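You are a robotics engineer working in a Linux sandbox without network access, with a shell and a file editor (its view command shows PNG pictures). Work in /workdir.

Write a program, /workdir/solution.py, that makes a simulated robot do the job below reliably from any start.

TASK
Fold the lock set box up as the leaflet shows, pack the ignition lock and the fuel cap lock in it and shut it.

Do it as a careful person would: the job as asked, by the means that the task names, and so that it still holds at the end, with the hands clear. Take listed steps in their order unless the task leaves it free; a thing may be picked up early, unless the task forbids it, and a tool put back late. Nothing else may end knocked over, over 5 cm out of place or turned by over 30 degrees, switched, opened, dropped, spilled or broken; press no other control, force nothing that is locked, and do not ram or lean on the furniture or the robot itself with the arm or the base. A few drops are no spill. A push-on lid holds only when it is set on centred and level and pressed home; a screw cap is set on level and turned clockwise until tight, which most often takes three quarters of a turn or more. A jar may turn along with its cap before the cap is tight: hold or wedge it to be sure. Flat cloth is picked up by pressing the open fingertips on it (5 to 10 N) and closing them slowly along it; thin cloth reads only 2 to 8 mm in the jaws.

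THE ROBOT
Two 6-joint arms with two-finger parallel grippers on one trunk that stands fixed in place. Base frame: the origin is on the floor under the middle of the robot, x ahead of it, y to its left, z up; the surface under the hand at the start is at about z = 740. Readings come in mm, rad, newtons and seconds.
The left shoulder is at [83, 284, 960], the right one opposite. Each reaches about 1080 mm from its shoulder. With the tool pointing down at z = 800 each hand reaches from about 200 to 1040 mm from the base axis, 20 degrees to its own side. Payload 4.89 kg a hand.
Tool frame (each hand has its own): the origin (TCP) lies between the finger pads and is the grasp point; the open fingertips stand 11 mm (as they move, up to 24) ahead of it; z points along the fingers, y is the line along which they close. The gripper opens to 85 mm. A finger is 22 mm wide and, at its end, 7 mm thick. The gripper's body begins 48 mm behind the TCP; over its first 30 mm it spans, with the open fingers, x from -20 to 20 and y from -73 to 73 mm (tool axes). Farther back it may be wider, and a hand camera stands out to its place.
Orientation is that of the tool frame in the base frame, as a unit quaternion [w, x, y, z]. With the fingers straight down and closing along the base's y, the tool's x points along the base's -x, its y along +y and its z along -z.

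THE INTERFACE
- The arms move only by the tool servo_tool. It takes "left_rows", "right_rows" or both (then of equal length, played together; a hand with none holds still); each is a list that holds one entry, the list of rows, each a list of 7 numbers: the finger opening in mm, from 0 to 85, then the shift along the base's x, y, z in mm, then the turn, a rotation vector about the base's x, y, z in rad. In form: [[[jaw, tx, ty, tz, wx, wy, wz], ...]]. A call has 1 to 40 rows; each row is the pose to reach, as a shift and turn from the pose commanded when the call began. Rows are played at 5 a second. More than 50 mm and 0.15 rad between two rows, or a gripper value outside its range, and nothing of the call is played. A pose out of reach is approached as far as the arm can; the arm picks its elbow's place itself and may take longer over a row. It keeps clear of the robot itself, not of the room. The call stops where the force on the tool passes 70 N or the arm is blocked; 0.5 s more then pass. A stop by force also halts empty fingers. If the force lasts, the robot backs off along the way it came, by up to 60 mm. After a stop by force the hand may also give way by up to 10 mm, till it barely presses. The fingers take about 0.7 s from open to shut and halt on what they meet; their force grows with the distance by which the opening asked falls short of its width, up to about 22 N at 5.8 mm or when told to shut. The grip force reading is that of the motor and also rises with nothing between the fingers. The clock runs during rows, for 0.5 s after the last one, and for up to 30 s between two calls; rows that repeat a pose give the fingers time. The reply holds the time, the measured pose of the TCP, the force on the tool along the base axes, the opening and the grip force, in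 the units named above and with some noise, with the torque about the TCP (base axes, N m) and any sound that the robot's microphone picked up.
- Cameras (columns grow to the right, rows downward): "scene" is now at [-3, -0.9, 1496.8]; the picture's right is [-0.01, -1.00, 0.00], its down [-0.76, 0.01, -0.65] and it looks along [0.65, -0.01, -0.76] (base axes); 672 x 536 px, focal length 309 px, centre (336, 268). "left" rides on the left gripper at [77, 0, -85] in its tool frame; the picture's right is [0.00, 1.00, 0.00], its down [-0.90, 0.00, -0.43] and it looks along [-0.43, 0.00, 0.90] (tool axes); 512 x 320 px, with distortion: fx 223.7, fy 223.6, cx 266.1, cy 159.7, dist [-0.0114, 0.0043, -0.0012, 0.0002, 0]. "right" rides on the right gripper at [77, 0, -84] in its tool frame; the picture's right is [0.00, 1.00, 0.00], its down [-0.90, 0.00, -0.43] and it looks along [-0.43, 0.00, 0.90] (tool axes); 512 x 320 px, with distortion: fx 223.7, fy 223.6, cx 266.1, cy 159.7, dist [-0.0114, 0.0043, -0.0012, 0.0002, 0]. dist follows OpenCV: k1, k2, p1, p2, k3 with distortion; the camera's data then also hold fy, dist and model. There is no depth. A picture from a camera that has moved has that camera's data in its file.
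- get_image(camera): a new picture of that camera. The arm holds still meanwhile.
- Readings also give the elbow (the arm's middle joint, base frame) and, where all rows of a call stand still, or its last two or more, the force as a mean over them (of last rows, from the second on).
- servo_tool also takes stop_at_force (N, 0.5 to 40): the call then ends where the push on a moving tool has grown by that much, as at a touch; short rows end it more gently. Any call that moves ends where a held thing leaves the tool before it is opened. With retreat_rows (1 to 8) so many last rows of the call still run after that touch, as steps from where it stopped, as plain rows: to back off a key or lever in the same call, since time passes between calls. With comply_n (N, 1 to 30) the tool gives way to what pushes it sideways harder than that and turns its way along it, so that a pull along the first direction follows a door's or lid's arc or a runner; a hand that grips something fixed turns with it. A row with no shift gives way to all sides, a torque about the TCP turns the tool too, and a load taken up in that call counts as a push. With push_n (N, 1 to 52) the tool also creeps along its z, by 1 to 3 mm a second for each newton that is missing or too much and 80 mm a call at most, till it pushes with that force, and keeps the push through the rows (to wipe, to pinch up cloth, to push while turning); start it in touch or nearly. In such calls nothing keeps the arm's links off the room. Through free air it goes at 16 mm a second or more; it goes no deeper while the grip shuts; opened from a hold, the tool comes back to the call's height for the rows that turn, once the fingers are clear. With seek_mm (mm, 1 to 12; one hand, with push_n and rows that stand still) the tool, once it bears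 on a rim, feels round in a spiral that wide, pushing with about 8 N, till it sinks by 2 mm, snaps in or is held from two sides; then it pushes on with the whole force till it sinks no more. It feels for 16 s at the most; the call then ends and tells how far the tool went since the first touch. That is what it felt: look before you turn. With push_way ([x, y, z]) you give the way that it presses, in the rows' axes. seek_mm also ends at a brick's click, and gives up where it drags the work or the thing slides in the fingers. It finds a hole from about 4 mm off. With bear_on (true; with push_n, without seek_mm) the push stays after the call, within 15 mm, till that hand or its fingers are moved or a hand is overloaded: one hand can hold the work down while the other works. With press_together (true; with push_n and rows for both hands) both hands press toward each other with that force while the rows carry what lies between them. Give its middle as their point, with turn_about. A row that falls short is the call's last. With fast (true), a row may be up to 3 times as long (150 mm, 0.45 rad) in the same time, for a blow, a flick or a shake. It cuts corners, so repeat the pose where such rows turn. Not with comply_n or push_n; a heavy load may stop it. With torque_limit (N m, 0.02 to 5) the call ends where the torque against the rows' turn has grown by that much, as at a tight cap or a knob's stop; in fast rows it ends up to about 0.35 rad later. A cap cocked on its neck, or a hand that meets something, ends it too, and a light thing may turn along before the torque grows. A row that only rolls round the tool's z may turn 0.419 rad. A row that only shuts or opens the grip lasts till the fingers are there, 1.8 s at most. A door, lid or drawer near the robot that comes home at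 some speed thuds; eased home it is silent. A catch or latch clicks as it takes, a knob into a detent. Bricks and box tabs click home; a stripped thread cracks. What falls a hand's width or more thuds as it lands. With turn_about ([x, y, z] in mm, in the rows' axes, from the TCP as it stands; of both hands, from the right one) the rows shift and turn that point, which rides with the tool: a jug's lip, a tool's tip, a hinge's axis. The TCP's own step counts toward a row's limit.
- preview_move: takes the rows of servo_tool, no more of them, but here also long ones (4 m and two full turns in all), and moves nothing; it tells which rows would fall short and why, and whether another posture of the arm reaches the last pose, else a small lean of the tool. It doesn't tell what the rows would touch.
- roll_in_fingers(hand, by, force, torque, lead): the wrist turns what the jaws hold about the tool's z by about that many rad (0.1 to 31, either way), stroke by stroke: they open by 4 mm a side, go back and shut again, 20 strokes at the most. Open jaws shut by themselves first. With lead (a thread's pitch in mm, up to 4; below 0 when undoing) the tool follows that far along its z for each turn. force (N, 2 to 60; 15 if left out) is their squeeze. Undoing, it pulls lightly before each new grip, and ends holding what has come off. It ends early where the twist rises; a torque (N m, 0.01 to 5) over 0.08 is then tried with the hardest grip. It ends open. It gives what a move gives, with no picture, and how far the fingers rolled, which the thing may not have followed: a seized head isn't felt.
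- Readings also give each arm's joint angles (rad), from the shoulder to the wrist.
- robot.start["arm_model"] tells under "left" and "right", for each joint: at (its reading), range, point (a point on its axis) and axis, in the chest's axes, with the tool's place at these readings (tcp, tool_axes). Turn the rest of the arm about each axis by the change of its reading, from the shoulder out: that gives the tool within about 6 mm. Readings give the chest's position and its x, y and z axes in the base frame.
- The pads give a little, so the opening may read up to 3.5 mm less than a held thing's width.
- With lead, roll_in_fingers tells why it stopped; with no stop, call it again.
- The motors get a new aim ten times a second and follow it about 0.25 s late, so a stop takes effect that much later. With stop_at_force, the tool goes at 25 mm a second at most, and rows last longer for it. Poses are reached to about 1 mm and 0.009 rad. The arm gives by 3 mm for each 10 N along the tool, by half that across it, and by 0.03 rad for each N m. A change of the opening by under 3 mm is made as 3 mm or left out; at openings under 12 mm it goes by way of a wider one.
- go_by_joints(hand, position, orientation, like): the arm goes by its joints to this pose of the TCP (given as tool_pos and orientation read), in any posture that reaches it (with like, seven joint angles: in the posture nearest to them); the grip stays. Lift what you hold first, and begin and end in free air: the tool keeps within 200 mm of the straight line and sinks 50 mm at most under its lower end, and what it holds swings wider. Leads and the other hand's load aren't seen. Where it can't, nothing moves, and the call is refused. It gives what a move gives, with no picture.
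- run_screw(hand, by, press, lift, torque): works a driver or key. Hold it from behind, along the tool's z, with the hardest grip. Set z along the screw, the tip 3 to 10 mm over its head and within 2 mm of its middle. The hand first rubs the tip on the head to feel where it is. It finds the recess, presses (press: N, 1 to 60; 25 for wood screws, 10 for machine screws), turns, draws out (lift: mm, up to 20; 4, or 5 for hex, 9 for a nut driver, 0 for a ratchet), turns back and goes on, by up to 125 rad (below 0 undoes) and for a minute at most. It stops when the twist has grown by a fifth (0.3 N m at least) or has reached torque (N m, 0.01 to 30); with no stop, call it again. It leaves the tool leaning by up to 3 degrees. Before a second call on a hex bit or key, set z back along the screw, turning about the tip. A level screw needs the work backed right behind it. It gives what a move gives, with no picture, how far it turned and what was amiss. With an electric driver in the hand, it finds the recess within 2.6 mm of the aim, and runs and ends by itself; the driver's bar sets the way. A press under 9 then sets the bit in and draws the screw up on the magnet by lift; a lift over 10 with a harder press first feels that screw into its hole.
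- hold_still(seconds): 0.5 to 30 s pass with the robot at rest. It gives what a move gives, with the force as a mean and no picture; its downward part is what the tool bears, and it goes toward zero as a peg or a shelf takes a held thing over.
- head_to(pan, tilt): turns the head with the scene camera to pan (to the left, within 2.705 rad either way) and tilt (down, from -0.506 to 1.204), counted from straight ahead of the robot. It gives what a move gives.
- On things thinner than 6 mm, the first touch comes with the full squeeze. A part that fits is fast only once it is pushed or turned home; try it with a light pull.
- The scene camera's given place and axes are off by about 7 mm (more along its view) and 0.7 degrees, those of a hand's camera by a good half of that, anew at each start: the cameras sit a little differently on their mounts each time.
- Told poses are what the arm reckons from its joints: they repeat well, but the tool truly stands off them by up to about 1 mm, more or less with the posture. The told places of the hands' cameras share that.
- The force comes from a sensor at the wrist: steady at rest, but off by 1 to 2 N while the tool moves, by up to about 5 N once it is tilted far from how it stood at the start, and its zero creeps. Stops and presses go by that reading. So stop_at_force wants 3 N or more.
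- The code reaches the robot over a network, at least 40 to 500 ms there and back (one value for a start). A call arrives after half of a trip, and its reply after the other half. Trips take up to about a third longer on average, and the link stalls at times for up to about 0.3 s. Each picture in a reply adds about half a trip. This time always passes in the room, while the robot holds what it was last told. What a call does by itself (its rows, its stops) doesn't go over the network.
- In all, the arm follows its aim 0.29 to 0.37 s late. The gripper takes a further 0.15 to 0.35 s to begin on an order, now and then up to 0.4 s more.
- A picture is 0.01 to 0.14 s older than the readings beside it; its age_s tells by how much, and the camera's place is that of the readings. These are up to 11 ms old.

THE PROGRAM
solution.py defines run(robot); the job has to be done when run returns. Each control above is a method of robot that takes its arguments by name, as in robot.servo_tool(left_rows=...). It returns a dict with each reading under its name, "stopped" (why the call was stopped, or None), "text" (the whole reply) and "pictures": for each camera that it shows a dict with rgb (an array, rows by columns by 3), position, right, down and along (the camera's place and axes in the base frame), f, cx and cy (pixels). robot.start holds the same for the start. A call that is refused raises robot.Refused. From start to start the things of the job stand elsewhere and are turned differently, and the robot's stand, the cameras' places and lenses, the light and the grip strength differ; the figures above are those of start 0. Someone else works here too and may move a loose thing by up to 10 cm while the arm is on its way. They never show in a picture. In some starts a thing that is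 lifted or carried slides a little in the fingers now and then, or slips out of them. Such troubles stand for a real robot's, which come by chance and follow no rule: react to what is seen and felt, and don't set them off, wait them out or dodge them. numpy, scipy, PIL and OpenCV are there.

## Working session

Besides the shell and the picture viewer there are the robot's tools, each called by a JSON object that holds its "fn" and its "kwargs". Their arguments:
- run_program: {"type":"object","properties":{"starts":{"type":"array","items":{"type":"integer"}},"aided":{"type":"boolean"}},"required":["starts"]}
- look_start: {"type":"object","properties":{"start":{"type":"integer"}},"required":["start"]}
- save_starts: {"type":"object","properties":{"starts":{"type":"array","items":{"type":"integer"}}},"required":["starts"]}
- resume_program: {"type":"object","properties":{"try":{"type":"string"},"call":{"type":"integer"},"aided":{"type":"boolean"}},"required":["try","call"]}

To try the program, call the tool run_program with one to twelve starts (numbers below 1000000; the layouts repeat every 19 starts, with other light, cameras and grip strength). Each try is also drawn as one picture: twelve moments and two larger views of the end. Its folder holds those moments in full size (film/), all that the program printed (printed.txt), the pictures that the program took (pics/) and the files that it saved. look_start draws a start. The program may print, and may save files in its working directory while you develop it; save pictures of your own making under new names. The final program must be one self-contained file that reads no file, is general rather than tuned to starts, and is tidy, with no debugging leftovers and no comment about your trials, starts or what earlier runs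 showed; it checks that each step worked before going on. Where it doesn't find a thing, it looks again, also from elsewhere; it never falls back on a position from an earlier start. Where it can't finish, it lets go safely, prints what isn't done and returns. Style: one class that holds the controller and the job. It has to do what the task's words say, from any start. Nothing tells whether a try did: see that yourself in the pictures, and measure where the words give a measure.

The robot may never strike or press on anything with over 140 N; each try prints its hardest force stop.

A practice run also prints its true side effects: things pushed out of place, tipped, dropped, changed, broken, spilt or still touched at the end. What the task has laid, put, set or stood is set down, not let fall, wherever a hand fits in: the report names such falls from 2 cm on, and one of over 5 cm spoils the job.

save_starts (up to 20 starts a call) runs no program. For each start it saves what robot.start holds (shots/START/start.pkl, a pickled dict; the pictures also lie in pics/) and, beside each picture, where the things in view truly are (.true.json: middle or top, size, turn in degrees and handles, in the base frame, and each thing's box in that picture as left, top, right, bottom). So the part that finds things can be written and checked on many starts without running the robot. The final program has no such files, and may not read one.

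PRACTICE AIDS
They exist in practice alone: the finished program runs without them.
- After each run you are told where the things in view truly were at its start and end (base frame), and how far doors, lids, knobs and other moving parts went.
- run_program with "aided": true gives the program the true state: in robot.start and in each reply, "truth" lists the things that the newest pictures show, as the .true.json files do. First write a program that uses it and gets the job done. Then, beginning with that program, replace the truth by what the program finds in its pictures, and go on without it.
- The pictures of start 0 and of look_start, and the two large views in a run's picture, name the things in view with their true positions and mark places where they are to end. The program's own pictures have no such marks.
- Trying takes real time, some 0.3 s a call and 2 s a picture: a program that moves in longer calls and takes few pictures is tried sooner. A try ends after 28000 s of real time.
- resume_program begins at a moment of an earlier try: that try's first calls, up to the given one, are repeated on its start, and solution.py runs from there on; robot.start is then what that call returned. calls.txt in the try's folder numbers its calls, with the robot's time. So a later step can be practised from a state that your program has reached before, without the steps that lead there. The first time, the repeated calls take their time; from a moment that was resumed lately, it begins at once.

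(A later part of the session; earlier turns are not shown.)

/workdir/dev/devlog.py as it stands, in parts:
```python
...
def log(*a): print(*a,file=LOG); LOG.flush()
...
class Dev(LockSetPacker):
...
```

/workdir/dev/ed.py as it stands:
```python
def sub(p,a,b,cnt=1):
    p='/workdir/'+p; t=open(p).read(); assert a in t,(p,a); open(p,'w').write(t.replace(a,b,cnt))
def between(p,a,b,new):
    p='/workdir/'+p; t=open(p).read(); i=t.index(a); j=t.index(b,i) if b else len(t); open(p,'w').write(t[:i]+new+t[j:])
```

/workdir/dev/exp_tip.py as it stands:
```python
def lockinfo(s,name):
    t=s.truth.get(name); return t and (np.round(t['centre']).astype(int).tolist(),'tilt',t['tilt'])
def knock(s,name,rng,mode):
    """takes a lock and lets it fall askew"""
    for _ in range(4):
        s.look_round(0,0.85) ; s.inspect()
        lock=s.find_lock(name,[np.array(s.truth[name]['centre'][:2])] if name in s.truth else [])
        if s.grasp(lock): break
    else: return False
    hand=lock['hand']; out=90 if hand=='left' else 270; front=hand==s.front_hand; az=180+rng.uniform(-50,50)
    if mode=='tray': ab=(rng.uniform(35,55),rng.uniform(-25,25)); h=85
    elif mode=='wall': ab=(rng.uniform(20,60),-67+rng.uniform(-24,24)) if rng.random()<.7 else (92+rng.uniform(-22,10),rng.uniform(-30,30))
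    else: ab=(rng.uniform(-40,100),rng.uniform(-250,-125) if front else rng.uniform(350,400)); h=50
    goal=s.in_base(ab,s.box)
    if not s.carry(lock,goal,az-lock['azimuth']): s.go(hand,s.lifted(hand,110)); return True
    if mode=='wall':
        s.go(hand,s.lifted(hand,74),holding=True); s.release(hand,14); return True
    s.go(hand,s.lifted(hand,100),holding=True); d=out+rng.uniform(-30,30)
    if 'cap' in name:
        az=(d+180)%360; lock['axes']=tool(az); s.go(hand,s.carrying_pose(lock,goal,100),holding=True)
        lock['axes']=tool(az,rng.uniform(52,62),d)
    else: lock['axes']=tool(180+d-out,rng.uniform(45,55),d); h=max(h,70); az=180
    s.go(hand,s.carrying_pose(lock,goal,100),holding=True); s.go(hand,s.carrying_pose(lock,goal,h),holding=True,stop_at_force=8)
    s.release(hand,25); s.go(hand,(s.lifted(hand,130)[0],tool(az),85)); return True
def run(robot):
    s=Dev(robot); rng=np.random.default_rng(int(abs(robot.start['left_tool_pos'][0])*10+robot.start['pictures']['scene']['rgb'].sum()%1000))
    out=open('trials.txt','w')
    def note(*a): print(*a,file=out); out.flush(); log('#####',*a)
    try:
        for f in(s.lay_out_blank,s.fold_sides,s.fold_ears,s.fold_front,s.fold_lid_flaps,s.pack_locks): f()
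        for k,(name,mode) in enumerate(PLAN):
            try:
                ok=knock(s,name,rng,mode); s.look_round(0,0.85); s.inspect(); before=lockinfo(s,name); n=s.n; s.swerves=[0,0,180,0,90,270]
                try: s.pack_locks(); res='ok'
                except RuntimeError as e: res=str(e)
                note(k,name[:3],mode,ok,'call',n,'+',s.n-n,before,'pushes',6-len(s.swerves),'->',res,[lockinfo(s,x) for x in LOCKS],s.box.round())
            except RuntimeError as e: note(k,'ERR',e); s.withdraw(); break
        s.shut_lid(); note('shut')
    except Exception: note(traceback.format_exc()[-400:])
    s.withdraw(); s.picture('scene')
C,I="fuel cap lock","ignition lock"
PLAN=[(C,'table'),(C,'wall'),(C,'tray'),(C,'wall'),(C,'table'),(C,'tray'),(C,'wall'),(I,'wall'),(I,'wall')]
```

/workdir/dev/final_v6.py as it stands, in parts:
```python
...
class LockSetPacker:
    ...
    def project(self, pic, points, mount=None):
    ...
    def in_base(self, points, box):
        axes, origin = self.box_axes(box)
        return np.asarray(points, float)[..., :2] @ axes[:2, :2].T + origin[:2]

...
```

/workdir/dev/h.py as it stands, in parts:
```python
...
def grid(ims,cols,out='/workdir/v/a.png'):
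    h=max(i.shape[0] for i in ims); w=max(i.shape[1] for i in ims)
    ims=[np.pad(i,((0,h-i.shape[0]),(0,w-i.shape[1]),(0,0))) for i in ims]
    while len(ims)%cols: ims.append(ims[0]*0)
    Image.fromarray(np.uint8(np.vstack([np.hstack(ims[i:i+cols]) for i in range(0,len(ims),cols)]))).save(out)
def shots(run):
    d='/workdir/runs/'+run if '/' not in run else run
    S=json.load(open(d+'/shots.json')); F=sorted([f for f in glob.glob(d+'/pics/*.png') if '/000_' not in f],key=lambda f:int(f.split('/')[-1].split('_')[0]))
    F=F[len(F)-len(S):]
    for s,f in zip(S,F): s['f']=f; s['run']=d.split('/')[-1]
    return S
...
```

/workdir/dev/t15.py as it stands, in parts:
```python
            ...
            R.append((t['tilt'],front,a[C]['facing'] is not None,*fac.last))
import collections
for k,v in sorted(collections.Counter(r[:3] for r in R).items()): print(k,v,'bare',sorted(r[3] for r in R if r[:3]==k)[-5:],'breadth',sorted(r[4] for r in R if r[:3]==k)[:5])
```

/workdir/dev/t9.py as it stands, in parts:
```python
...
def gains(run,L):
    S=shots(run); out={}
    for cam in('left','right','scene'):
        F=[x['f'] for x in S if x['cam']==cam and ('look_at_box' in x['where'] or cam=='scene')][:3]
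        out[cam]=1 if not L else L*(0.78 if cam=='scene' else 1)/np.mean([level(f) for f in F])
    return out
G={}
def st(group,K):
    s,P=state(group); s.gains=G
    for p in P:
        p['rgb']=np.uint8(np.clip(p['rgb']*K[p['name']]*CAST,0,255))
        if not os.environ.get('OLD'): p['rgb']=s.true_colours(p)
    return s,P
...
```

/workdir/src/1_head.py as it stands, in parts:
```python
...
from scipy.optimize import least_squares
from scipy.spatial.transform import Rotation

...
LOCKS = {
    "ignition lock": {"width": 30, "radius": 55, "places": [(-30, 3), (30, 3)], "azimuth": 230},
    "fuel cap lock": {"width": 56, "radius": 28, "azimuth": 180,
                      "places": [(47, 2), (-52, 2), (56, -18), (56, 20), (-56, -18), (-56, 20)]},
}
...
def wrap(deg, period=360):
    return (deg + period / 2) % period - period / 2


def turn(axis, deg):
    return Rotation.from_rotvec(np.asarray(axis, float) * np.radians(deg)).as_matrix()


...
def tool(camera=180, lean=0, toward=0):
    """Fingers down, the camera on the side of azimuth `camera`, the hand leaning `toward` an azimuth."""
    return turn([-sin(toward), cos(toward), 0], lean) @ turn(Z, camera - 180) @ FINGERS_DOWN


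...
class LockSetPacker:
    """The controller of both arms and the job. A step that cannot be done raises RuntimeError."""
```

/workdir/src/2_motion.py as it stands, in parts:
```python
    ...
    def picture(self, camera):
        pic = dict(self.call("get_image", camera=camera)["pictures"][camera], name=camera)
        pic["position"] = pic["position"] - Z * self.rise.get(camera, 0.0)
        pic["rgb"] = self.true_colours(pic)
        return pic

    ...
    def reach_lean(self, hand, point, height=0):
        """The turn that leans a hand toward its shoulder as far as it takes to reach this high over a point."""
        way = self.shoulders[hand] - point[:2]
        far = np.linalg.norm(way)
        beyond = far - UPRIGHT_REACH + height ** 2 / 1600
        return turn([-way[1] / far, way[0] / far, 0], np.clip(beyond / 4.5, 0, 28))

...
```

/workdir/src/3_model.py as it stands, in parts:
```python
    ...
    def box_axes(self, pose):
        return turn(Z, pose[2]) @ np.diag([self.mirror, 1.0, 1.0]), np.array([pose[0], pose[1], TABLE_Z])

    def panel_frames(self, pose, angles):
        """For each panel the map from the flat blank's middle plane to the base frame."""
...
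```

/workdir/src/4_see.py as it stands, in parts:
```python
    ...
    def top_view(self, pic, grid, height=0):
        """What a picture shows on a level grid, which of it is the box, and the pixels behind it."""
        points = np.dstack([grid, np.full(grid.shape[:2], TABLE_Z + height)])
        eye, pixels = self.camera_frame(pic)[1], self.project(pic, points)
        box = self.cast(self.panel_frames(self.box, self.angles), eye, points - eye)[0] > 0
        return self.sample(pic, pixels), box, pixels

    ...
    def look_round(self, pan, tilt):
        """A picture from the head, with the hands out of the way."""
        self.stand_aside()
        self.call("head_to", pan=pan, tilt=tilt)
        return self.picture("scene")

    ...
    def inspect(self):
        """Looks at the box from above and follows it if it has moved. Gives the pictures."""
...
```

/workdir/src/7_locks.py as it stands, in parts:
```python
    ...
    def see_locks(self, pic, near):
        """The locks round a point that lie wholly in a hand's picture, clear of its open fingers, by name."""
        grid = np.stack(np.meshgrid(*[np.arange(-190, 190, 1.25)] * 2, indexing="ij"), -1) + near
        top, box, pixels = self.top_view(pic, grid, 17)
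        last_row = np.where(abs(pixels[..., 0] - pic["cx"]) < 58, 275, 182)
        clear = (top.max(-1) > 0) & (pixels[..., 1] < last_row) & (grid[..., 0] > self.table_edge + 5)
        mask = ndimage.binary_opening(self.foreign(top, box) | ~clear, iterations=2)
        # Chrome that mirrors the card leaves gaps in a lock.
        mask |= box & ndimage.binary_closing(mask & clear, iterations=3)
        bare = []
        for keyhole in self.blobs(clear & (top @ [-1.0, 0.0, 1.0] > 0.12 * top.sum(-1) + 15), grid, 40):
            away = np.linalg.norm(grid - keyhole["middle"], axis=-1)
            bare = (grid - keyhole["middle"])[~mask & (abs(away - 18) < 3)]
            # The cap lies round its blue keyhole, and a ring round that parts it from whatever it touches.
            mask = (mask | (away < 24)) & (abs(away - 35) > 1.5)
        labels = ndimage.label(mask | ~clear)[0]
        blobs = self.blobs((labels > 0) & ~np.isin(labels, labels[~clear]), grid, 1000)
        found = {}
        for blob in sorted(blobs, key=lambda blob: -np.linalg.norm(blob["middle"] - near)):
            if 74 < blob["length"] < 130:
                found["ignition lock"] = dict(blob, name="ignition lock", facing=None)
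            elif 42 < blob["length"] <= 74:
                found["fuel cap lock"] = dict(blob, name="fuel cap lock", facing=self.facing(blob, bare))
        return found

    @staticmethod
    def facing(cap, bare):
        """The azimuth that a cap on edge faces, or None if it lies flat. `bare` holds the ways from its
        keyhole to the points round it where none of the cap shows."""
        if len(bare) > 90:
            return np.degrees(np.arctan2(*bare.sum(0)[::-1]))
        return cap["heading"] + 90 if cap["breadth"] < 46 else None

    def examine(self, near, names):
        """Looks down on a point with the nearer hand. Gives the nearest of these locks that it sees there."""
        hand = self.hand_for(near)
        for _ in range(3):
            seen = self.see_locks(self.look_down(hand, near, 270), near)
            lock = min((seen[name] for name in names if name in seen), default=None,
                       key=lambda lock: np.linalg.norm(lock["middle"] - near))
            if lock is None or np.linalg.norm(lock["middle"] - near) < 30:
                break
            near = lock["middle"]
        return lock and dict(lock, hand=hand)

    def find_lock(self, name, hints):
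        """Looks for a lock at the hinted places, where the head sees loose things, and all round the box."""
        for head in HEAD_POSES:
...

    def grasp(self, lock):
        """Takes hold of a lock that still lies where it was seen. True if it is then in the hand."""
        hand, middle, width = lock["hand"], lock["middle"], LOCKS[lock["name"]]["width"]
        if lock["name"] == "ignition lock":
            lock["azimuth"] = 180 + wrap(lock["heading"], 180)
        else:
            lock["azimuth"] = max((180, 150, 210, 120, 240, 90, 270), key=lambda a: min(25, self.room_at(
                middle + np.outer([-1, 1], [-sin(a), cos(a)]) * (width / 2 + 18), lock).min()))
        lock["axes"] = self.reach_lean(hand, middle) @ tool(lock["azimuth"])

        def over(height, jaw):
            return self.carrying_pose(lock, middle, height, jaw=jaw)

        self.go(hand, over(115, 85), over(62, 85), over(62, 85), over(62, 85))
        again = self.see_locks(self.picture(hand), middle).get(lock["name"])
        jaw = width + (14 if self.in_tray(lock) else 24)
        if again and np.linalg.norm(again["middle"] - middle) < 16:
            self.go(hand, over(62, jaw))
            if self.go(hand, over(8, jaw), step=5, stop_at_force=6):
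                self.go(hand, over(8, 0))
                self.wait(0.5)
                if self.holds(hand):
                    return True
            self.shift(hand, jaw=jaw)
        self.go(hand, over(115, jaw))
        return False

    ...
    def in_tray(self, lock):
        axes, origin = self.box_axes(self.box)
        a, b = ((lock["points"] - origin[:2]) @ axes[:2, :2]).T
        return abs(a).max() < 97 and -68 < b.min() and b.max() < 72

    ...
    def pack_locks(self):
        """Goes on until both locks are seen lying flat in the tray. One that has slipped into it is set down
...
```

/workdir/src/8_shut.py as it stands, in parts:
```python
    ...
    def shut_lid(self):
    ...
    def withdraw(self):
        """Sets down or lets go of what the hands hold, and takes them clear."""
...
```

```bash
cd /workdir && python3 - <<'E'
import sys; sys.path.insert(0,'/workdir/dev')
from ed import *
between('src/7_locks.py',"        bare = []","    @staticmethod\n    def facing",'''        # The cap lies round its blue keyhole, even where it stands on edge and mirrors what is beside it.
        bare = []
        for keyhole in self.blobs(clear & (top @ [-1.0, 0.0, 1.0] > 0.12 * top.sum(-1) + 15), grid, 40):
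            away = np.linalg.norm(grid - keyhole["middle"], axis=-1)
            bare = (grid - keyhole["middle"])[~mask & (abs(away - 18) < 3)]
            mask |= away < 25
        # Only the cap is this wide, and a ring round it parts it from whatever it touches.
        depth = ndimage.distance_transform_edt(ndimage.binary_fill_holes(mask & clear)) * 1.25
        DBG.append((depth,grid,box))
        widest = (depth == ndimage.maximum_filter(depth, 61)) & (abs(depth - 27) < 4.5)
        for middle in grid[widest & ndimage.binary_dilation(box, iterations=40)][:1]:
            mask &= abs(np.linalg.norm(grid - middle, axis=-1) - 32) > 1.5
        labels = ndimage.label(mask | ~clear)[0]
        blobs = self.blobs((labels > 0) & ~np.isin(labels, labels[~clear]), grid, 1000)
        found = {}
        for blob in sorted(blobs, key=lambda blob: -np.linalg.norm(blob["middle"] - near)):
            blob["others"] = grid[mask & clear & (np.linalg.norm(grid - blob["middle"], axis=-1) > 31)]
            if 74 < blob["length"] < 130:
                found["ignition lock"] = dict(blob, name="ignition lock", facing=None)
            elif 42 < blob["length"] <= 74:
                found["fuel cap lock"] = dict(blob, name="fuel cap lock", facing=self.facing(blob, bare))
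        return found

''')
E
cat > dev/t16.py <<'E'
exec(open('/workdir/dev/t9.py').read().split("if __name__")[0])
old={}; exec(open('/workdir/dev/final_v6.py').read(),old); Old=old['LockSetPacker']
C='fuel cap lock'; I='ignition lock'; DBG=[]; DI=[]; DC=[]; cnt=0
for run in sum([sorted(glob.glob('/workdir/runs/'+a)) for a in sys.argv[1:]],[]):
    if not os.path.exists(run+'/shots.json'): continue
    try: S=shots(run); K=gains(run,0)
    except Exception as e: continue
    G.clear(); seenk=set()
    for sh in S:
        w=' '.join(sh['where'])
        try:
            if sh['cam'] not in G: st([sh],K)
        except Exception as e: break
        if sh['edge'] is None or sh['cam']=='scene' or not any(k in w for k in('examine','grasp','pack_locks')): continue
        if '063_start92225' in run and sh['n']>560: break
        t=sh['locks'].get(C)
        kind='insp' if 'look_at_box' in w else 'grasp' if 'grasp' in w else 'exam'
        key=(kind,sh['cam'],tuple(np.round(np.array(sh['tool'][0])/15)),tuple(tuple(np.round(np.array(x['centre'])/3)) for x in sh['locks'].values()))
        if key in seenk or not sh['locks']: continue
        seenk.add(key)
        s,(p,)=st([sh],K); o=Old.__new__(Old); o.__dict__=dict(s.__dict__)
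        if kind=='insp': c=s.in_base((0,50),s.box)
        else:
            cc=[(np.linalg.norm(s.project(p,np.array(t2['centre']))-[266,110]),k) for k,t2 in sh['locks'].items()]
            c=np.array(sh['locks'][min(cc)[1]]['centre'][:2])
        DBG.clear(); a,b=s.see_locks(p,c),o.see_locks(p,c); cnt+=1
        if DBG:
            depth,grid_,box=DBG[0]
            for k,L in((I,DI),(C,DC)):
                if k in sh['locks'] and (k in a or k in b):
                    m=np.linalg.norm(grid_-sh['locks'][k]['centre'][:2],axis=-1)<20
                    if m.any(): L.append((round(depth[m].max(),1),kind,sh['locks'][k]['tilt']))
        d=lambda f:{k[:3]:(round(np.linalg.norm(v['middle']-sh['locks'][k]['centre'][:2])) if k in sh['locks'] else None,round(v['length']),round(v['breadth']))+(('T',) if v.get('facing') is not None else()) for k,v in f.items()}
        if set(a)!=set(b) or any(np.linalg.norm(a[k]['middle']-b[k]['middle'])>3 for k in a) or (C in a and t and (a[C]['facing'] is None)!=(t['tilt'] in(0,180)) and kind!='grasp'):
            print(run[-14:],sh['n'],kind,'tilt',t and t['tilt'],'new',d(a),'old',d(b),flush=True)
print(cnt,'ign',sorted(DI)[-8:],'\ncap',sorted(DC)[:10],sorted(DC)[-4:])
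E
cd dev; (python3 t16.py '063*' > /tmp/a1 & python3 t16.py '049*' '05*' '036*' > /tmp/a2 & wait); cat /tmp/a[12] | cut -c1-400
```

```text
63_start177160 306 exam tilt 61 new {'fue': (6, 62, 48, 'T')} old {}
63_start177160 437 insp tilt 180 new {'ign': (1, 103, 47), 'fue': (2, 56, 57)} old {}
63_start177160 444 exam tilt 180 new {'fue': (2, 56, 54), 'ign': (2, 104, 47)} old {}
63_start177160 474 exam tilt 180 new {'fue': (2, 58, 54), 'ign': (3, 104, 47)} old {}
63_start177160 509 grasp tilt 180 new {'fue': (2, 57, 51)} old {}
63_start177160 588 exam tilt 180 new {'ign': (3, 104, 47), 'fue': (2, 55, 54)} old {}
63_start177160 1025 grasp tilt 180 new {'ign': (4, 106, 46)} old {}
63_start414048 586 exam tilt 61 new {'fue': (5, 62, 48, 'T')} old {'fue': (2, 45, 38)}
63_start414048 646 insp tilt 60 new {'fue': (13, 44, 41, 'T'), 'ign': (7, 108, 48)} old {'ign': (7, 108, 48)}
63_start414048 647 insp tilt 60 new {'fue': (17, 53, 48, 'T'), 'ign': (2, 103, 47)} old {'ign': (2, 103, 47)}
63_start414048 653 exam tilt 60 new {'fue': (10, 44, 38, 'T'), 'ign': (1, 105, 47)} old {'ign': (1, 105, 47)}
63_start414048 666 insp tilt 60 new {'fue': (12, 44, 41, 'T'), 'ign': (6, 108, 48)} old {'ign': (6, 108, 48)}
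63_start414048 667 insp tilt 60 new {'fue': (16, 53, 48, 'T'), 'ign': (2, 104, 47)} old {'ign': (2, 104, 47)}
63_start414048 673 exam tilt 60 new {'fue': (10, 54, 48, 'T')} old {}
63_start643427 317 exam tilt 61 new {'fue': (7, 62, 49, 'T')} old {}
063_start92225 334 insp tilt 72 new {'fue': (22, 44, 34, 'T'), 'ign': (5, 100, 47)} old {'ign': (5, 100, 47)}
063_start92225 396 insp tilt 180 new {'ign': (1, 102, 47), 'fue': (1, 55, 55)} old {'ign': (26, 110, 91)}
063_start92225 403 exam tilt 180 new {'ign': (1, 105, 46), 'fue': (1, 55, 53)} old {'ign': (23, 111, 90)}
063_start92225 405 grasp tilt 180 new {'fue': (2, 58, 52), 'ign': (2, 107, 47)} old {'ign': (30, 118, 93)}
063_start92225 500 insp tilt 180 new {'ign': (6, 103, 47), 'fue': (6, 56, 44, 'T')} old {'ign': (6, 103, 47), 'fue': (6, 56, 44)}
063_start92225 520 insp tilt 180 new {'fue': (6, 56, 44, 'T'), 'ign': (6, 102, 47)} old {'fue': (6, 56, 44), 'ign': (6, 102, 47)}
063_start92225 540 insp tilt 180 new {'fue': (8, 57, 40, 'T')} old {'fue': (8, 57, 40)}
063_start92225 546 insp tilt 180 new {'ign': (9, 108, 47), 'fue': (6, 55, 44, 'T')} old {'ign': (9, 108, 47), 'fue': (6, 55, 44)}
254 ign [(np.float64(21.0), 'exam', 0), (np.float64(21.0), 'exam', 0), (np.float64(21.2), 'exam', 0), (np.float64(21.2), 'exam', 0), (np.float64(21.4), 'grasp', 0), (np.float64(21.6), 'grasp', 0), (np.float64(22.1), 'exam', 0), (np.float64(26.2), 'insp', 124)] 
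cap [(np.float64(9.8), 'insp', 72), (np.float64(15.9), 'exam', 60), (np.float64(18.0), 'exam', 72), (np.float64(18.5), 'insp', 60), (np.float64(18.6), 'insp', 60), (np.float64(19.0), 'insp', 180), (np.float64(19.1), 'insp', 180), (np.float64(19.1), 'insp', 180), (np.float64(19.1), 'insp', 180), (np.float64(19.4), 'insp', 180)] [(np.float64(28.2), 'grasp', 0), (np.float64(28.3), 'exam', 0), (np.flo
324 ign [(np.float64(21.4), 'grasp', 0), (np.float64(21.5), 'exam', 0), (np.float64(21.6), 'exam', 0), (np.float64(21.6), 'grasp', 0), (np.float64(21.8), 'exam', 0), (np.float64(21.8), 'exam', 0), (np.float64(22.5), 'exam', 0), (np.float64(22.6), 'exam', 0)] 
cap [(np.float64(26.2), 'insp', 0), (np.float64(26.5), 'insp', 0), (np.float64(26.5), 'insp', 0), (np.float64(26.5), 'insp', 0), (np.float64(26.5), 'insp', 0), (np.float64(26.5), 'insp', 0), (np.float64(26.5), 'insp', 0), (np.float64(26.7), 'insp', 0), (np.float64(26.7), 'insp', 0), (np.float64(26.7), 'insp', 0)] [(np.float64(28.8), 'grasp', 0), (np.float64(28.8), 'insp', 0), (np.float64(28.9), 'g
```

```bash
cd /workdir && python3 - <<'E'
import sys; sys.path.insert(0,'/workdir/dev')
from ed import *
between('src/7_locks.py',"        # The cap lies round its blue","    def examine",'''        # The cap lies round its blue keyhole, and a ring round that parts it from whatever it touches.
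        bare = []
        for keyhole in self.blobs(clear & (top @ [-1.0, 0.0, 1.0] > 0.12 * top.sum(-1) + 15), grid, 40):
            away = np.linalg.norm(grid - keyhole["middle"], axis=-1)
            bare = (grid - keyhole["middle"])[~mask & (abs(away - 18) < 3)]
            mask = (mask | (away < 24)) & (abs(away - 35) > 1.5)

        def locks_in(mask):
            labels = ndimage.label(mask | ~clear)[0]
            blobs = self.blobs((labels > 0) & ~np.isin(labels, labels[~clear]), grid, 1000)
            for blob in sorted(blobs, key=lambda blob: -np.linalg.norm(blob["middle"] - near)):
                blob["others"] = grid[mask & clear & (np.linalg.norm(grid - blob["middle"], axis=-1) > 36)]
                if 74 < blob["length"] < 130 and blob["breadth"] < 70:
                    yield dict(blob, name="ignition lock", facing=None)
                elif 42 < blob["length"] <= 74:
                    yield dict(blob, name="fuel cap lock", facing=self.facing(blob, bare))

        # Where both locks run together and the cap lies face down, the ring goes round the widest spot.
        locks = list(locks_in(mask))
        depth = ndimage.distance_transform_edt(ndimage.binary_fill_holes(mask & clear & box)) * 1.25
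        if not locks and depth.max() > 24:
            away = np.linalg.norm(grid - grid.reshape(-1, 2)[depth.argmax()], axis=-1)
            locks = locks_in(mask & (abs(away - 32) > 1.5))
        return {lock["name"]: lock for lock in locks}

    @staticmethod
    def facing(cap, bare):
        """The azimuth that a cap on edge faces, or None if it lies flat. `bare` holds the ways from its
        keyhole to the points round it where none of the cap shows."""
        if len(bare) > 90:
            return np.degrees(np.arctan2(*bare.sum(0)[::-1]))
        return cap["heading"] + 90 if cap["breadth"] < 46 else None

''')
between('src/7_locks.py',"    def grasp(self, lock):","        def over(height, jaw):",'''    def choose_grip(self, lock):
        """The azimuth and opening that leave the fingers most room. None if they would meet a wall of the box."""
        frames, width = self.panel_frames(self.box, self.angles), LOCKS[lock["name"]]["width"]
        walls = [self.edges[name][0] @ frames[name][0].T + frames[name][1] for name in frames if self.angles.get(name)]
        walls = np.vstack(walls + [np.zeros(3)])[:, :2]
        if lock["name"] == "ignition lock":
            azimuths, things = [180 + wrap(lock["heading"], 180)], walls
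        else:
            azimuths = sorted(range(90, 271, 15), key=lambda azimuth: abs(azimuth - 180))
            things = np.vstack([walls, lock["others"]])
        grips = []
        for azimuth, jaw in itertools.product(azimuths, (width + 24, width + 16, width + 9)):
            swept = np.array(list(itertools.product((-9, -3, 3, 9), np.arange(jaw / 2 + 6, width / 2, -5))))
            swept = lock["middle"] + np.vstack([swept, -swept]) @ turn(Z, azimuth)[:2, :2].T
            if cdist(swept, walls).min() > 4:
                grips.append((min(cdist(swept, things).min(), 12) + (jaw - width) / 3, azimuth, jaw))
        return max(grips, key=lambda grip: grip[0])[1:] if grips else None

    def grasp(self, lock):
        """Takes hold of a lock that still lies where it was seen. True if it is then in the hand."""
        hand, middle, grip = lock["hand"], lock["middle"], self.choose_grip(lock)
        if grip is None:
            return False
        lock["azimuth"], jaw = grip
        lock["axes"] = self.reach_lean(hand, middle) @ tool(lock["azimuth"])

''')
sub('src/7_locks.py','''        jaw = width + (14 if self.in_tray(lock) else 24)
''','')
sub('src/1_head.py','from scipy.spatial.transform','from scipy.spatial.distance import cdist\nfrom scipy.spatial.transform')
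sub('src/7_locks.py','b.max() < 72','b.max() < 78')
E
cd dev; python3 - <<'E'
t=open('t16.py').read()
t=t.replace("        if DBG:","        if I in a: DI.append(round(a[I]['breadth']))\n        if kind=='exam':\n            for k,v in a.items():\n                if np.linalg.norm(v['middle']-c)<30:\n                    g=s.choose_grip(v); DC.append((k[:3],bool(s.in_tray(v)) if s.angles else None,g and (g[0] if k==C else 0,g[1])))\n        if DBG:")
t=t[:t.index("print(cnt")]+"import collections\nprint(cnt,'ign breadth',sorted(DI)[-8:],collections.Counter(DC))\n"
open('t16.py','w').write(t)
E
(python3 t16.py '063*' > /tmp/a1 & python3 t16.py '049*' '05*' '036*' > /tmp/a2 & wait); cat /tmp/a[12] | cut -c1-900
```

```text
63_start177160 306 exam tilt 61 new {'fue': (9, 55, 48, 'T')} old {}
63_start177160 437 insp tilt 180 new {'ign': (1, 103, 47), 'fue': (2, 56, 57)} old {}
63_start177160 444 exam tilt 180 new {'fue': (2, 56, 54), 'ign': (2, 104, 47)} old {}
63_start177160 474 exam tilt 180 new {'fue': (2, 58, 54), 'ign': (3, 104, 47)} old {}
63_start177160 509 grasp tilt 180 new {'fue': (2, 57, 51)} old {}
63_start177160 588 exam tilt 180 new {'ign': (3, 104, 47), 'fue': (2, 55, 54)} old {}
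63_start177160 1025 grasp tilt 180 new {'ign': (4, 106, 46)} old {}
63_start414048 586 exam tilt 61 new {'fue': (8, 55, 46, 'T')} old {'fue': (2, 45, 38)}
63_start414048 646 insp tilt 60 new {'fue': (13, 44, 41, 'T'), 'ign': (7, 108, 48)} old {'ign': (7, 108, 48)}
63_start414048 647 insp tilt 60 new {'fue': (16, 55, 46, 'T'), 'ign': (2, 103, 47)} old {'ign': (2, 103, 47)}
63_start414048 653 exam tilt 60 new {'fue': (10, 44, 38, 'T'), 'ign': (1, 105, 47)} old {'ign': (1, 105, 47)}
63_start414048 666 insp tilt 60 new {'fue': (12, 44, 41, 'T'), 'ign': (6, 108, 48)} old {'ign': (6, 108, 48)}
63_start414048 667 insp tilt 60 new {'fue': (15, 55, 46, 'T'), 'ign': (2, 104, 47)} old {'ign': (2, 104, 47)}
63_start414048 673 exam tilt 60 new {'fue': (8, 55, 46, 'T')} old {}
63_start643427 317 exam tilt 61 new {'fue': (10, 55, 48, 'T')} old {}
63_start643427 449 insp tilt 180 new {} old {'ign': (23, 129, 75)}
063_start92225 334 insp tilt 72 new {'fue': (22, 44, 34, 'T'), 'ign': (5, 100, 47)} old {'ign': (5, 100, 47)}
063_start92225 396 insp tilt 180 new {'ign': (1, 102, 47), 'fue': (1, 55, 55)} old {'ign': (26, 110, 91)}
063_start92225 397 insp tilt 180 new {} old {'ign': (21, 112, 92)}
063_start92225 403 exam tilt 180 new {'ign': (1, 105, 46), 'fue': (1, 55, 53)} old {'ign': (23, 111, 90)}
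063_start92225 405 grasp tilt 180 new {'fue': (2, 58, 52), 'ign': (2, 107, 47)} old {'ign': (30, 118, 93)}
063_start92225 500 insp tilt 180 new {'ign': (6, 103, 47), 'fue': (6, 56, 44, 'T')} old {'ign': (6, 103, 47), 'fue': (6, 56, 44)}
063_start92225 520 insp tilt 180 new {'fue': (6, 56, 44, 'T'), 'ign': (6, 102, 47)} old {'fue': (6, 56, 44), 'ign': (6, 102, 47)}
063_start92225 540 insp tilt 180 new {'fue': (8, 57, 40, 'T')} old {'fue': (8, 57, 40)}
063_start92225 546 insp tilt 180 new {'ign': (9, 108, 47), 'fue': (6, 55, 44, 'T')} old {'ign': (9, 108, 47), 'fue': (6, 55, 44)}
254 ign breadth [48, 48, 49, 49, 50, 50, 50, 58] Counter({('fue', False, (180, 80)): 16, ('fue', True, (180, 80)): 16, ('ign', True, (0, 54)): 16, ('ign', False, (0, 54)): 6, ('fue', True, (135, 80)): 2, ('fue', True, (225, 65)): 2, ('ign', None, (0, 54)): 2, ('fue', True, (225, 72)): 1, ('fue', False, (90, 80)): 1, ('fue', False, (105, 80)): 1, ('fue', True, (210, 80)): 1, ('fue', True, (180, 72)): 1})
324 ign breadth [50, 50, 50, 50, 50, 50, 50, 50] Counter({('fue', False, (180, 80)): 30, ('ign', False, (0, 54)): 28, ('fue', None, (180, 80)): 12, ('ign', None, (0, 54)): 8})
```

```bash
cd /workdir/dev && cat > t17.py <<'E'
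exec(open('/workdir/dev/t9.py').read().split("if __name__")[0])
ims=[]; B=LockSetPacker.blobs; M=[]
def blobs(mask,grid_,area):
    if area==1000: M.append(mask)
    return B(mask,grid_,area)
LockSetPacker.blobs=staticmethod(blobs)
for a in sys.argv[1:]:
    run,ns=a.split(':'); run=glob.glob('/workdir/runs/'+run)[0]; S=shots(run); K=gains(run,0); G.clear(); [st([x],K) for x in S[:3]]
    for n in ns.split(','):
        sh=next(x for x in S if x['n']==int(n)); s,(p,)=st([sh],K)
        c=s.in_base((0,50),s.box) if 'look_at_box' in sh['where'] else np.array(sh['locks']['fuel cap lock']['centre'][:2])
        M.clear(); f=s.see_locks(p,c); g=np.stack(np.meshgrid(*[np.arange(-190,190,1.25)]*2,indexing='ij'),-1)+c
        top=np.uint8(np.clip(s.top_view(p,g,17)[0],0,255)).copy()
        for m,col in zip(M,((255,0,0),(0,0,255))): top[m&~ndimage.binary_erosion(m)]=col
        im=cv2.resize(top[40:-40,40:-40],None,fx=1.75,fy=1.75,interpolation=cv2.INTER_NEAREST); cv2.putText(im,f"{run[-6:]} {n} {[k[:3] for k in f]}",(2,14),0,.5,(255,255,0),1); ims.append(im)
        print(n,{k[:3]:(round(v['length']),round(v['breadth']),v['facing'],s.in_tray(v),s.choose_grip(v)) for k,v in f.items()})
grid(ims,4)
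E
python3 t17.py '063*643427:448,449,455,458' '063*177160:447,438' '063*92225:397,526' '063*414048:685,653,673'
```

```text
448 {}
449 {}
455 {}
458 {}
447 {'fue': (56, 51, None, np.True_, (135, 80))}
438 {}
397 {}
526 {'fue': (56, 53, None, np.True_, (180, 80))}
685 {'fue': (53, 51, None, np.True_, (225, 65))}
653 {'ign': (104, 47, None, np.True_, (np.float64(229.45624062510697), 54)), 'fue': (44, 38, np.float64(57.7520583768769), np.True_, (195, 72))}
673 {'fue': (55, 46, np.float64(-56.01128084795838), np.True_, (180, 80))}
```

View /workdir/v/a.png

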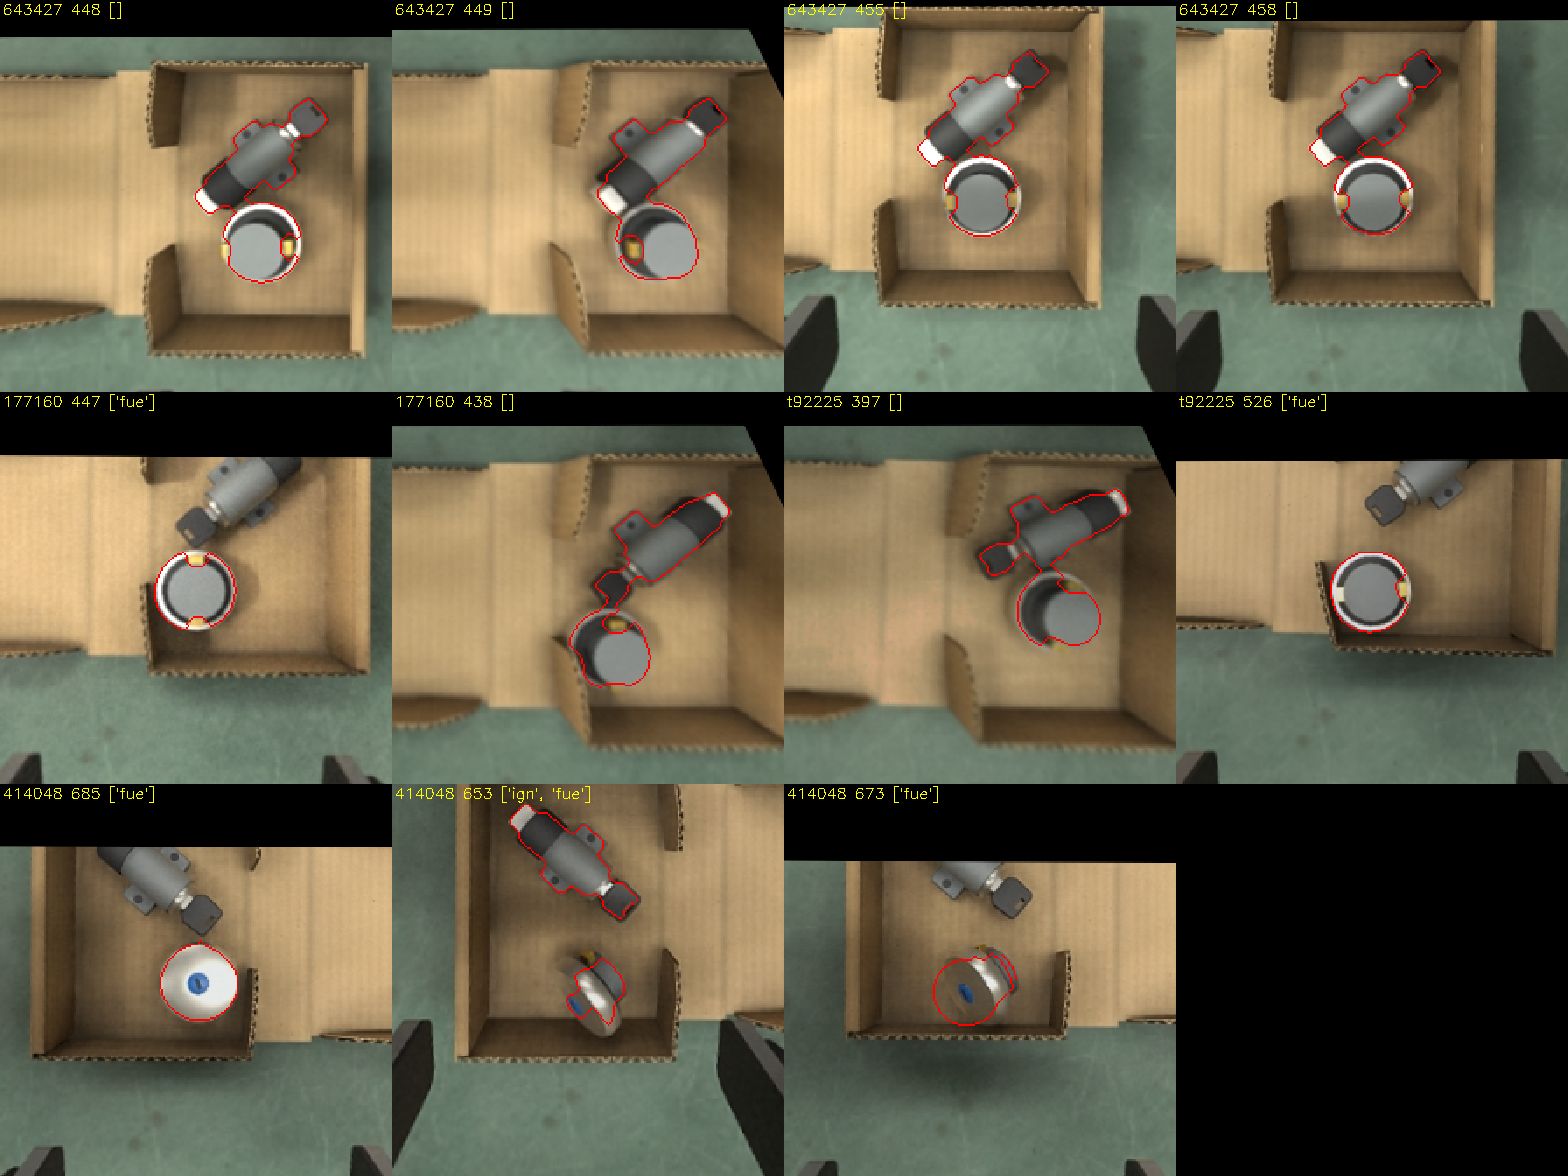

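```bash
cd /workdir && python3 - <<'E'
import sys; sys.path.insert(0,'/workdir/dev')
from ed import *
between('src/7_locks.py',"        # Where both locks run together","        return {lock[",'''        # Where both locks run together and the cap lies face down, the ring goes round the spot where a disc fits.
        locks = list(locks_in(mask))
        disc = np.float32(cv2.getStructuringElement(cv2.MORPH_ELLIPSE, (43, 43)))
        cover = cv2.filter2D(np.float32(mask & clear & box), -1, disc / disc.sum())
        DBG.append((cover,grid,box))
        if not locks and cover.max() > 0.86:
            away = np.linalg.norm(grid - grid.reshape(-1, 2)[cover.argmax()], axis=-1)
            locks = locks_in(mask & (abs(away - 32) > 1.5))
''')
sub('src/7_locks.py','np.arange(jaw / 2 + 6, width / 2, -5)','np.arange(jaw / 2 + 6, 0, -5)')
t=open('dev/t17.py').read().replace("ims=[];","DBG=[]; ims=[];").replace("print(n,","print(n,DBG[-1][0].max().round(2),"); open('dev/t17.py','w').write(t)
t=open('dev/t16.py').read().replace("        if I in a: DI.append(round(a[I]['breadth']))\n","").replace("L.append((round(depth[m].max(),1),kind,sh['locks'][k]['tilt']))","(DI if k==I else DD).append((float(round(depth[m].max(),2)),kind,sh['locks'][k]['tilt'])) if depth[m].max()>.5 else 0").replace("DI=[];","DI=[]; DD=[];")+"print(sorted(DD)[:25])\n"; open('dev/t16.py','w').write(t)
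E
cd dev; python3 t17.py '063*643427:448,449,455,458' '063*177160:447,438' '063*92225:397,526' '063*414048:685,653,673'; (python3 t16.py '063*' > /tmp/a1 & python3 t16.py '049*' '05*' '036*' > /tmp/a2 & wait); tail -n 3 /tmp/a[12] | cut -c1-1200
```

```text
448 0.92 {'fue': (56, 52, None, np.True_, (195, 80)), 'ign': (108, 48, None, np.True_, (np.float64(129.39805981913588), 54))}
449 0.89 {'fue': (58, 54, None, np.True_, (180, 80)), 'ign': (105, 48, None, np.True_, (np.float64(128.76368891015335), 54))}
455 0.91 {'ign': (106, 48, None, np.True_, (np.float64(129.6186402266927), 54)), 'fue': (58, 49, None, np.True_, (195, 80))}
458 0.92 {'ign': (106, 48, None, np.True_, (np.float64(129.6877355410881), 54)), 'fue': (58, 52, None, np.True_, (195, 80))}
447 0.93 {'fue': (56, 51, None, np.True_, (135, 80))}
438 0.87 {'ign': (107, 47, None, np.True_, (np.float64(125.27693641293374), 54)), 'fue': (58, 52, None, np.True_, (135, 72))}
397 0.9 {'ign': (109, 47, None, np.True_, (np.float64(112.71693235223242), 54)), 'fue': (55, 51, None, np.True_, (210, 80))}
526 0.97 {'fue': (56, 53, None, np.True_, None)}
685 1.0 {'fue': (53, 51, None, np.True_, (225, 65))}
653 0.86 {'ign': (104, 47, None, np.True_, (np.float64(229.45624062510697), 54)), 'fue': (44, 38, np.float64(57.7520583768769), np.True_, (195, 72))}
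673 0.91 {'fue': (55, 46, np.float64(-56.01128084795838), np.True_, (180, 80))}
==> /tmp/a1 <==
063_start92225 546 insp tilt 180 new {'ign': (9, 108, 47), 'fue': (6, 55, 44, 'T')} old {'ign': (9, 108, 47), 'fue': (6, 55, 44)}
254 ign breadth [(0.8700000047683716, 'exam', 0), (0.8700000047683716, 'exam', 0), (0.8700000047683716, 'grasp', 0), (0.8700000047683716, 'grasp', 0), (0.8700000047683716, 'grasp', 0), (0.8700000047683716, 'insp', 0), (0.8700000047683716, 'insp', 0), (0.8799999952316284, 'insp', 0)] Counter({('ign', True, (0, 54)): 17, ('fue', False, (180, 80)): 16, ('fue', True, (180, 80)): 16, ('ign', False, (0, 54)): 6, ('fue', True, (135, 80)): 2, ('fue', True, (225, 65)): 2, ('ign', None, (0, 54)): 2, ('fue', True, None): 2, ('fue', True, (225, 72)): 1, ('fue', True, (195, 80)): 1, ('fue', True, (150, 80)): 1, ('fue', True, (165, 80)): 1, ('fue', False, (90, 80)): 1, ('fue', False, (105, 80)): 1, ('fue', True, (210, 80)): 1})
[(0.5099999904632568, 'exam', 180), (0.5600000023841858, 'exam', 60), (0.6899999976158142, 'insp', 60), (0.6899999976158142, 'insp', 60), (0.7799999713897705, 'insp', 180), (0.8199999928474426, 'insp', 180), (0.8299999833106995, 'exam', 180), (0.8399999737739563, 'exam', 180), (0.8399999737739563, 'insp', 180), (0.8399999737739563, 'insp', 180), (0.8700000047683716, 'insp', 180), (0.8799999952316284, 'grasp', 180), (0.8799999952316284, 'grasp', 180), (0.8799999952316284, 'grasp', 180), (0.8799999952316284, 'insp', 180), (0.8899999856948853, 'grasp', 180), (0.8899999856948853, 'grasp', 180), (0.8899999856948853, 'insp', 180), (0.8899999856948853, 'insp', 180), (0.8899999856948853, 'insp', 180), (0.8899999856948853, 'insp', 180), (0.8999999761581421, 'exam', 180), (0.8999999761581421, 'insp', 180), (0.8999999761581421, 'insp', 180), (0.8999999761581421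, 'insp', 180)]

==> /tmp/a2 <==
324 ign breadth [(0.8700000047683716, 'insp', 0), (0.8700000047683716, 'insp', 0), (0.8700000047683716, 'insp', 0), (0.8700000047683716, 'insp', 0), (0.8700000047683716, 'insp', 0), (0.8700000047683716, 'insp', 0), (0.8700000047683716, 'insp', 0), (0.8799999952316284, 'insp', 0)] Counter({('fue', False, (180, 80)): 30, ('ign', False, (0, 54)): 28, ('fue', None, (180, 80)): 12, ('ign', None, (0, 54)): 8})
[(1.0, 'insp', 0), (1.0, 'insp', 0), (1.0, 'insp', 0), (1.0, 'insp', 0), (1.0, 'insp', 0), (1.0, 'insp', 0), (1.0, 'insp', 0), (1.0, 'insp', 0), (1.0, 'insp', 0), (1.0, 'insp', 0), (1.0, 'insp', 0), (1.0, 'insp', 0), (1.0, 'insp', 0), (1.0, 'insp', 0), (1.0, 'insp', 0), (1.0, 'insp', 0), (1.0, 'insp', 0), (1.0, 'insp', 0), (1.0, 'insp', 0), (1.0, 'insp', 0), (1.0, 'insp', 0), (1.0, 'insp', 0), (1.0, 'insp', 0), (1.0, 'insp', 0), (1.0, 'insp', 0)]
```

```bash
cd /workdir && python3 - <<'E'
import sys; sys.path.insert(0,'/workdir/dev')
from ed import *
between('src/7_locks.py',"        disc = np.float32(","            away = np.linalg.norm(grid - grid.reshape",'''        radius = np.hypot(*np.mgrid[-32:33, -32:33]) * 1.25
        disc, ring = radius < 26.5, abs(radius - 35) < 5
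        cover = cv2.filter2D(np.float32(mask & clear & box), -1, np.float32(disc / disc.sum() - ring / ring.sum()))
        DBG.append((cover,grid,box))
        if not locks and cover.max() > 0.68:
''')
t=open('dev/t16.py').read().replace("float(round(depth[m].max(),2))","round(float(depth[m].max()),2)").replace("depth[m].max()>.5","depth[m].max()>.3"); open('dev/t16.py','w').write(t)
E
cd dev; python3 t17.py '063*643427:448,449,455,458' '063*177160:447,438' '063*92225:397,526' '063*414048:685,653,673' | cut -c1-100; (python3 t16.py '063*' > /tmp/a1 & python3 t16.py '049*' '05*' '036*' > /tmp/a2 & wait); tail -n 2 /tmp/a[12] | sed 's/Counter.*//' | cut -c1-600
```

```text
448 0.83 {'fue': (56, 52, None, np.True_, (195, 80)), 'ign': (108, 48, None, np.True_, (np.float64(1
449 0.74 {'fue': (58, 54, None, np.True_, (180, 80)), 'ign': (105, 48, None, np.True_, (np.float64(1
455 0.81 {'ign': (106, 48, None, np.True_, (np.float64(130.3556875792907), 54)), 'fue': (56, 49, Non
458 0.84 {'ign': (106, 48, None, np.True_, (np.float64(130.3213626602952), 54)), 'fue': (55, 52, Non
447 0.89 {'fue': (56, 51, None, np.True_, (135, 80))}
438 0.82 {'ign': (107, 47, None, np.True_, (np.float64(125.27693641293374), 54)), 'fue': (58, 52, No
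397 0.81 {'ign': (109, 48, None, np.True_, (np.float64(112.89884351890001), 54)), 'fue': (58, 51, No
526 0.96 {'fue': (56, 53, None, np.True_, None)}
685 0.99 {'fue': (53, 51, None, np.True_, (225, 65))}
653 0.65 {'ign': (104, 47, None, np.True_, (np.float64(229.45624062510697), 54)), 'fue': (44, 38, np
673 0.89 {'fue': (55, 46, np.float64(-56.01128084795838), np.True_, (180, 80))}
==> /tmp/a1 <==
254 ign breadth [(0.65, 'exam', 0), (0.65, 'exam', 0), (0.65, 'insp', 0), (0.65, 'insp', 0), (0.65, 'insp', 0), (0.65, 'insp', 0), (0.66, 'exam', 0), (0.66, 'exam', 0)] 
[(0.56, 'exam', 60), (0.69, 'insp', 60), (0.7, 'insp', 60), (0.74, 'grasp', 180), (0.74, 'insp', 180), (0.77, 'insp', 180), (0.81, 'exam', 0), (0.81, 'insp', 180), (0.81, 'insp', 180), (0.82, 'exam', 180), (0.82, 'insp', 180), (0.83, 'insp', 180), (0.84, 'exam', 180), (0.84, 'grasp', 180), (0.84, 'insp', 180), (0.84, 'insp', 180), (0.85, 'exam', 180), (0.85, 'insp', 180), (0.85, 'insp', 180), (0.86, 'insp', 180), (0.86, 'insp', 180), (0.86, 'insp', 180), (0.86, 'insp', 180), (0.86, 'insp', 180), (0.87, 'exam', 180)]

==> /tmp/a2 <==
324 ign breadth [(0.65, 'insp', 0), (0.65, 'insp', 0), (0.65, 'insp', 0), (0.65, 'insp', 0), (0.65, 'insp', 0), (0.65, 'insp', 0), (0.65, 'insp', 0), (0.65, 'insp', 0)] 
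[(1.0, 'insp', 0), (1.0, 'insp', 0), (1.0, 'insp', 0), (1.0, 'insp', 0), (1.0, 'insp', 0), (1.0, 'insp', 0), (1.0, 'insp', 0), (1.0, 'insp', 0), (1.0, 'insp', 0), (1.0, 'insp', 0), (1.0, 'insp', 0), (1.0, 'insp', 0), (1.0, 'insp', 0), (1.0, 'insp', 0), (1.0, 'insp', 0), (1.0, 'insp', 0), (1.0, 'insp', 0), (1.0, 'insp', 0), (1.0, 'insp', 0), (1.0, 'insp', 0), (1.0, 'insp', 0), (1.0, 'insp', 0), (1.0, 'insp', 0), (1.0, 'insp', 0), (1.0, 'insp', 0)]
```

```bash
cd /workdir && python3 - <<'E'
import sys; sys.path.insert(0,'/workdir/dev')
from ed import *
sub('src/7_locks.py',"        DBG.append((cover,grid,box))\n","")
sub('src/7_locks.py',"cover.max() > 0.68","cover.max() > 0.7")
between('dev/exp_tip.py',"def run(robot):",None,'''def run(robot):
    s=Dev(robot); rng=np.random.default_rng(int(abs(robot.start['left_tool_pos'][0])*10+robot.start['pictures']['scene']['rgb'].sum()%1000)+SEED)
    out=open('trials.txt','w')
    def note(*a): print(*a,file=out); out.flush(); log('#####',*a)
    try:
        for f in(s.lay_out_blank,s.fold_sides,s.fold_ears,s.fold_front,s.fold_lid_flaps): f()
        cap=LOCKS.pop(C)
        for k,(name,mode) in enumerate(PLAN):
            if name==C: LOCKS[C]=cap
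            try:
                ok=knock(s,name,rng,mode); s.look_round(0,0.85); s.inspect(); before=lockinfo(s,name); n=s.n; s.swerves=[0,0,180,0,90,270]
                try: s.pack_locks(); res='ok'
                except RuntimeError as e: res=str(e)
                note(k,name[:3],mode,ok,'call',n,'+',s.n-n,before,'pushes',6-len(s.swerves),'->',res,[lockinfo(s,x) for x in LOCKS],s.box.round())
                if res!='ok': return
            except RuntimeError as e: note(k,'ERR',e); s.withdraw(); return
        s.shut_lid(); note('shut')
    except Exception: note(traceback.format_exc()[-400:])
    s.withdraw(); s.picture('scene')
C,I="fuel cap lock","ignition lock"; SEED=1
PLAN=[(I,'wall'),(I,'wall'),(I,'in'),(I,'wall'),(C,'wall'),(C,'in'),(C,'wall'),(C,'tray'),(C,'wall')]
''')
sub('dev/exp_tip.py',"    elif mode=='wall': ab=(rng.uniform(20,60),-67+rng.uniform(-24,24)) if rng.random()<.7 else (92+rng.uniform(-22,10),rng.uniform(-30,30))","    elif mode=='in': ab=(rng.uniform(-50,55) if name==I else rng.uniform(15,60),rng.uniform(-42,30))\n    elif mode=='wall': ab=(rng.uniform(-60 if name==I else 10,60),-67+rng.uniform(-12,32))")
sub('dev/exp_tip.py',"    if mode=='wall':\n","    if mode in('wall','in'):\n")
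sub('dev/exp_tip.py',"az=180+rng.uniform(-50,50)","az=180+rng.uniform(-70,70)")
sub('dev/exp_tip.py',"    t=s.truth.get(name); return t and (np.round(t['centre']).astype(int).tolist(),'tilt',t['tilt'])","    t=s.truth.get(name); ax,o=s.box_axes(s.box); return t and (np.round((t['centre']-o)@ax).astype(int).tolist(),t['tilt'])")
E
./mk dev/exp_tip.py
```

```text
1495 solution.py
```

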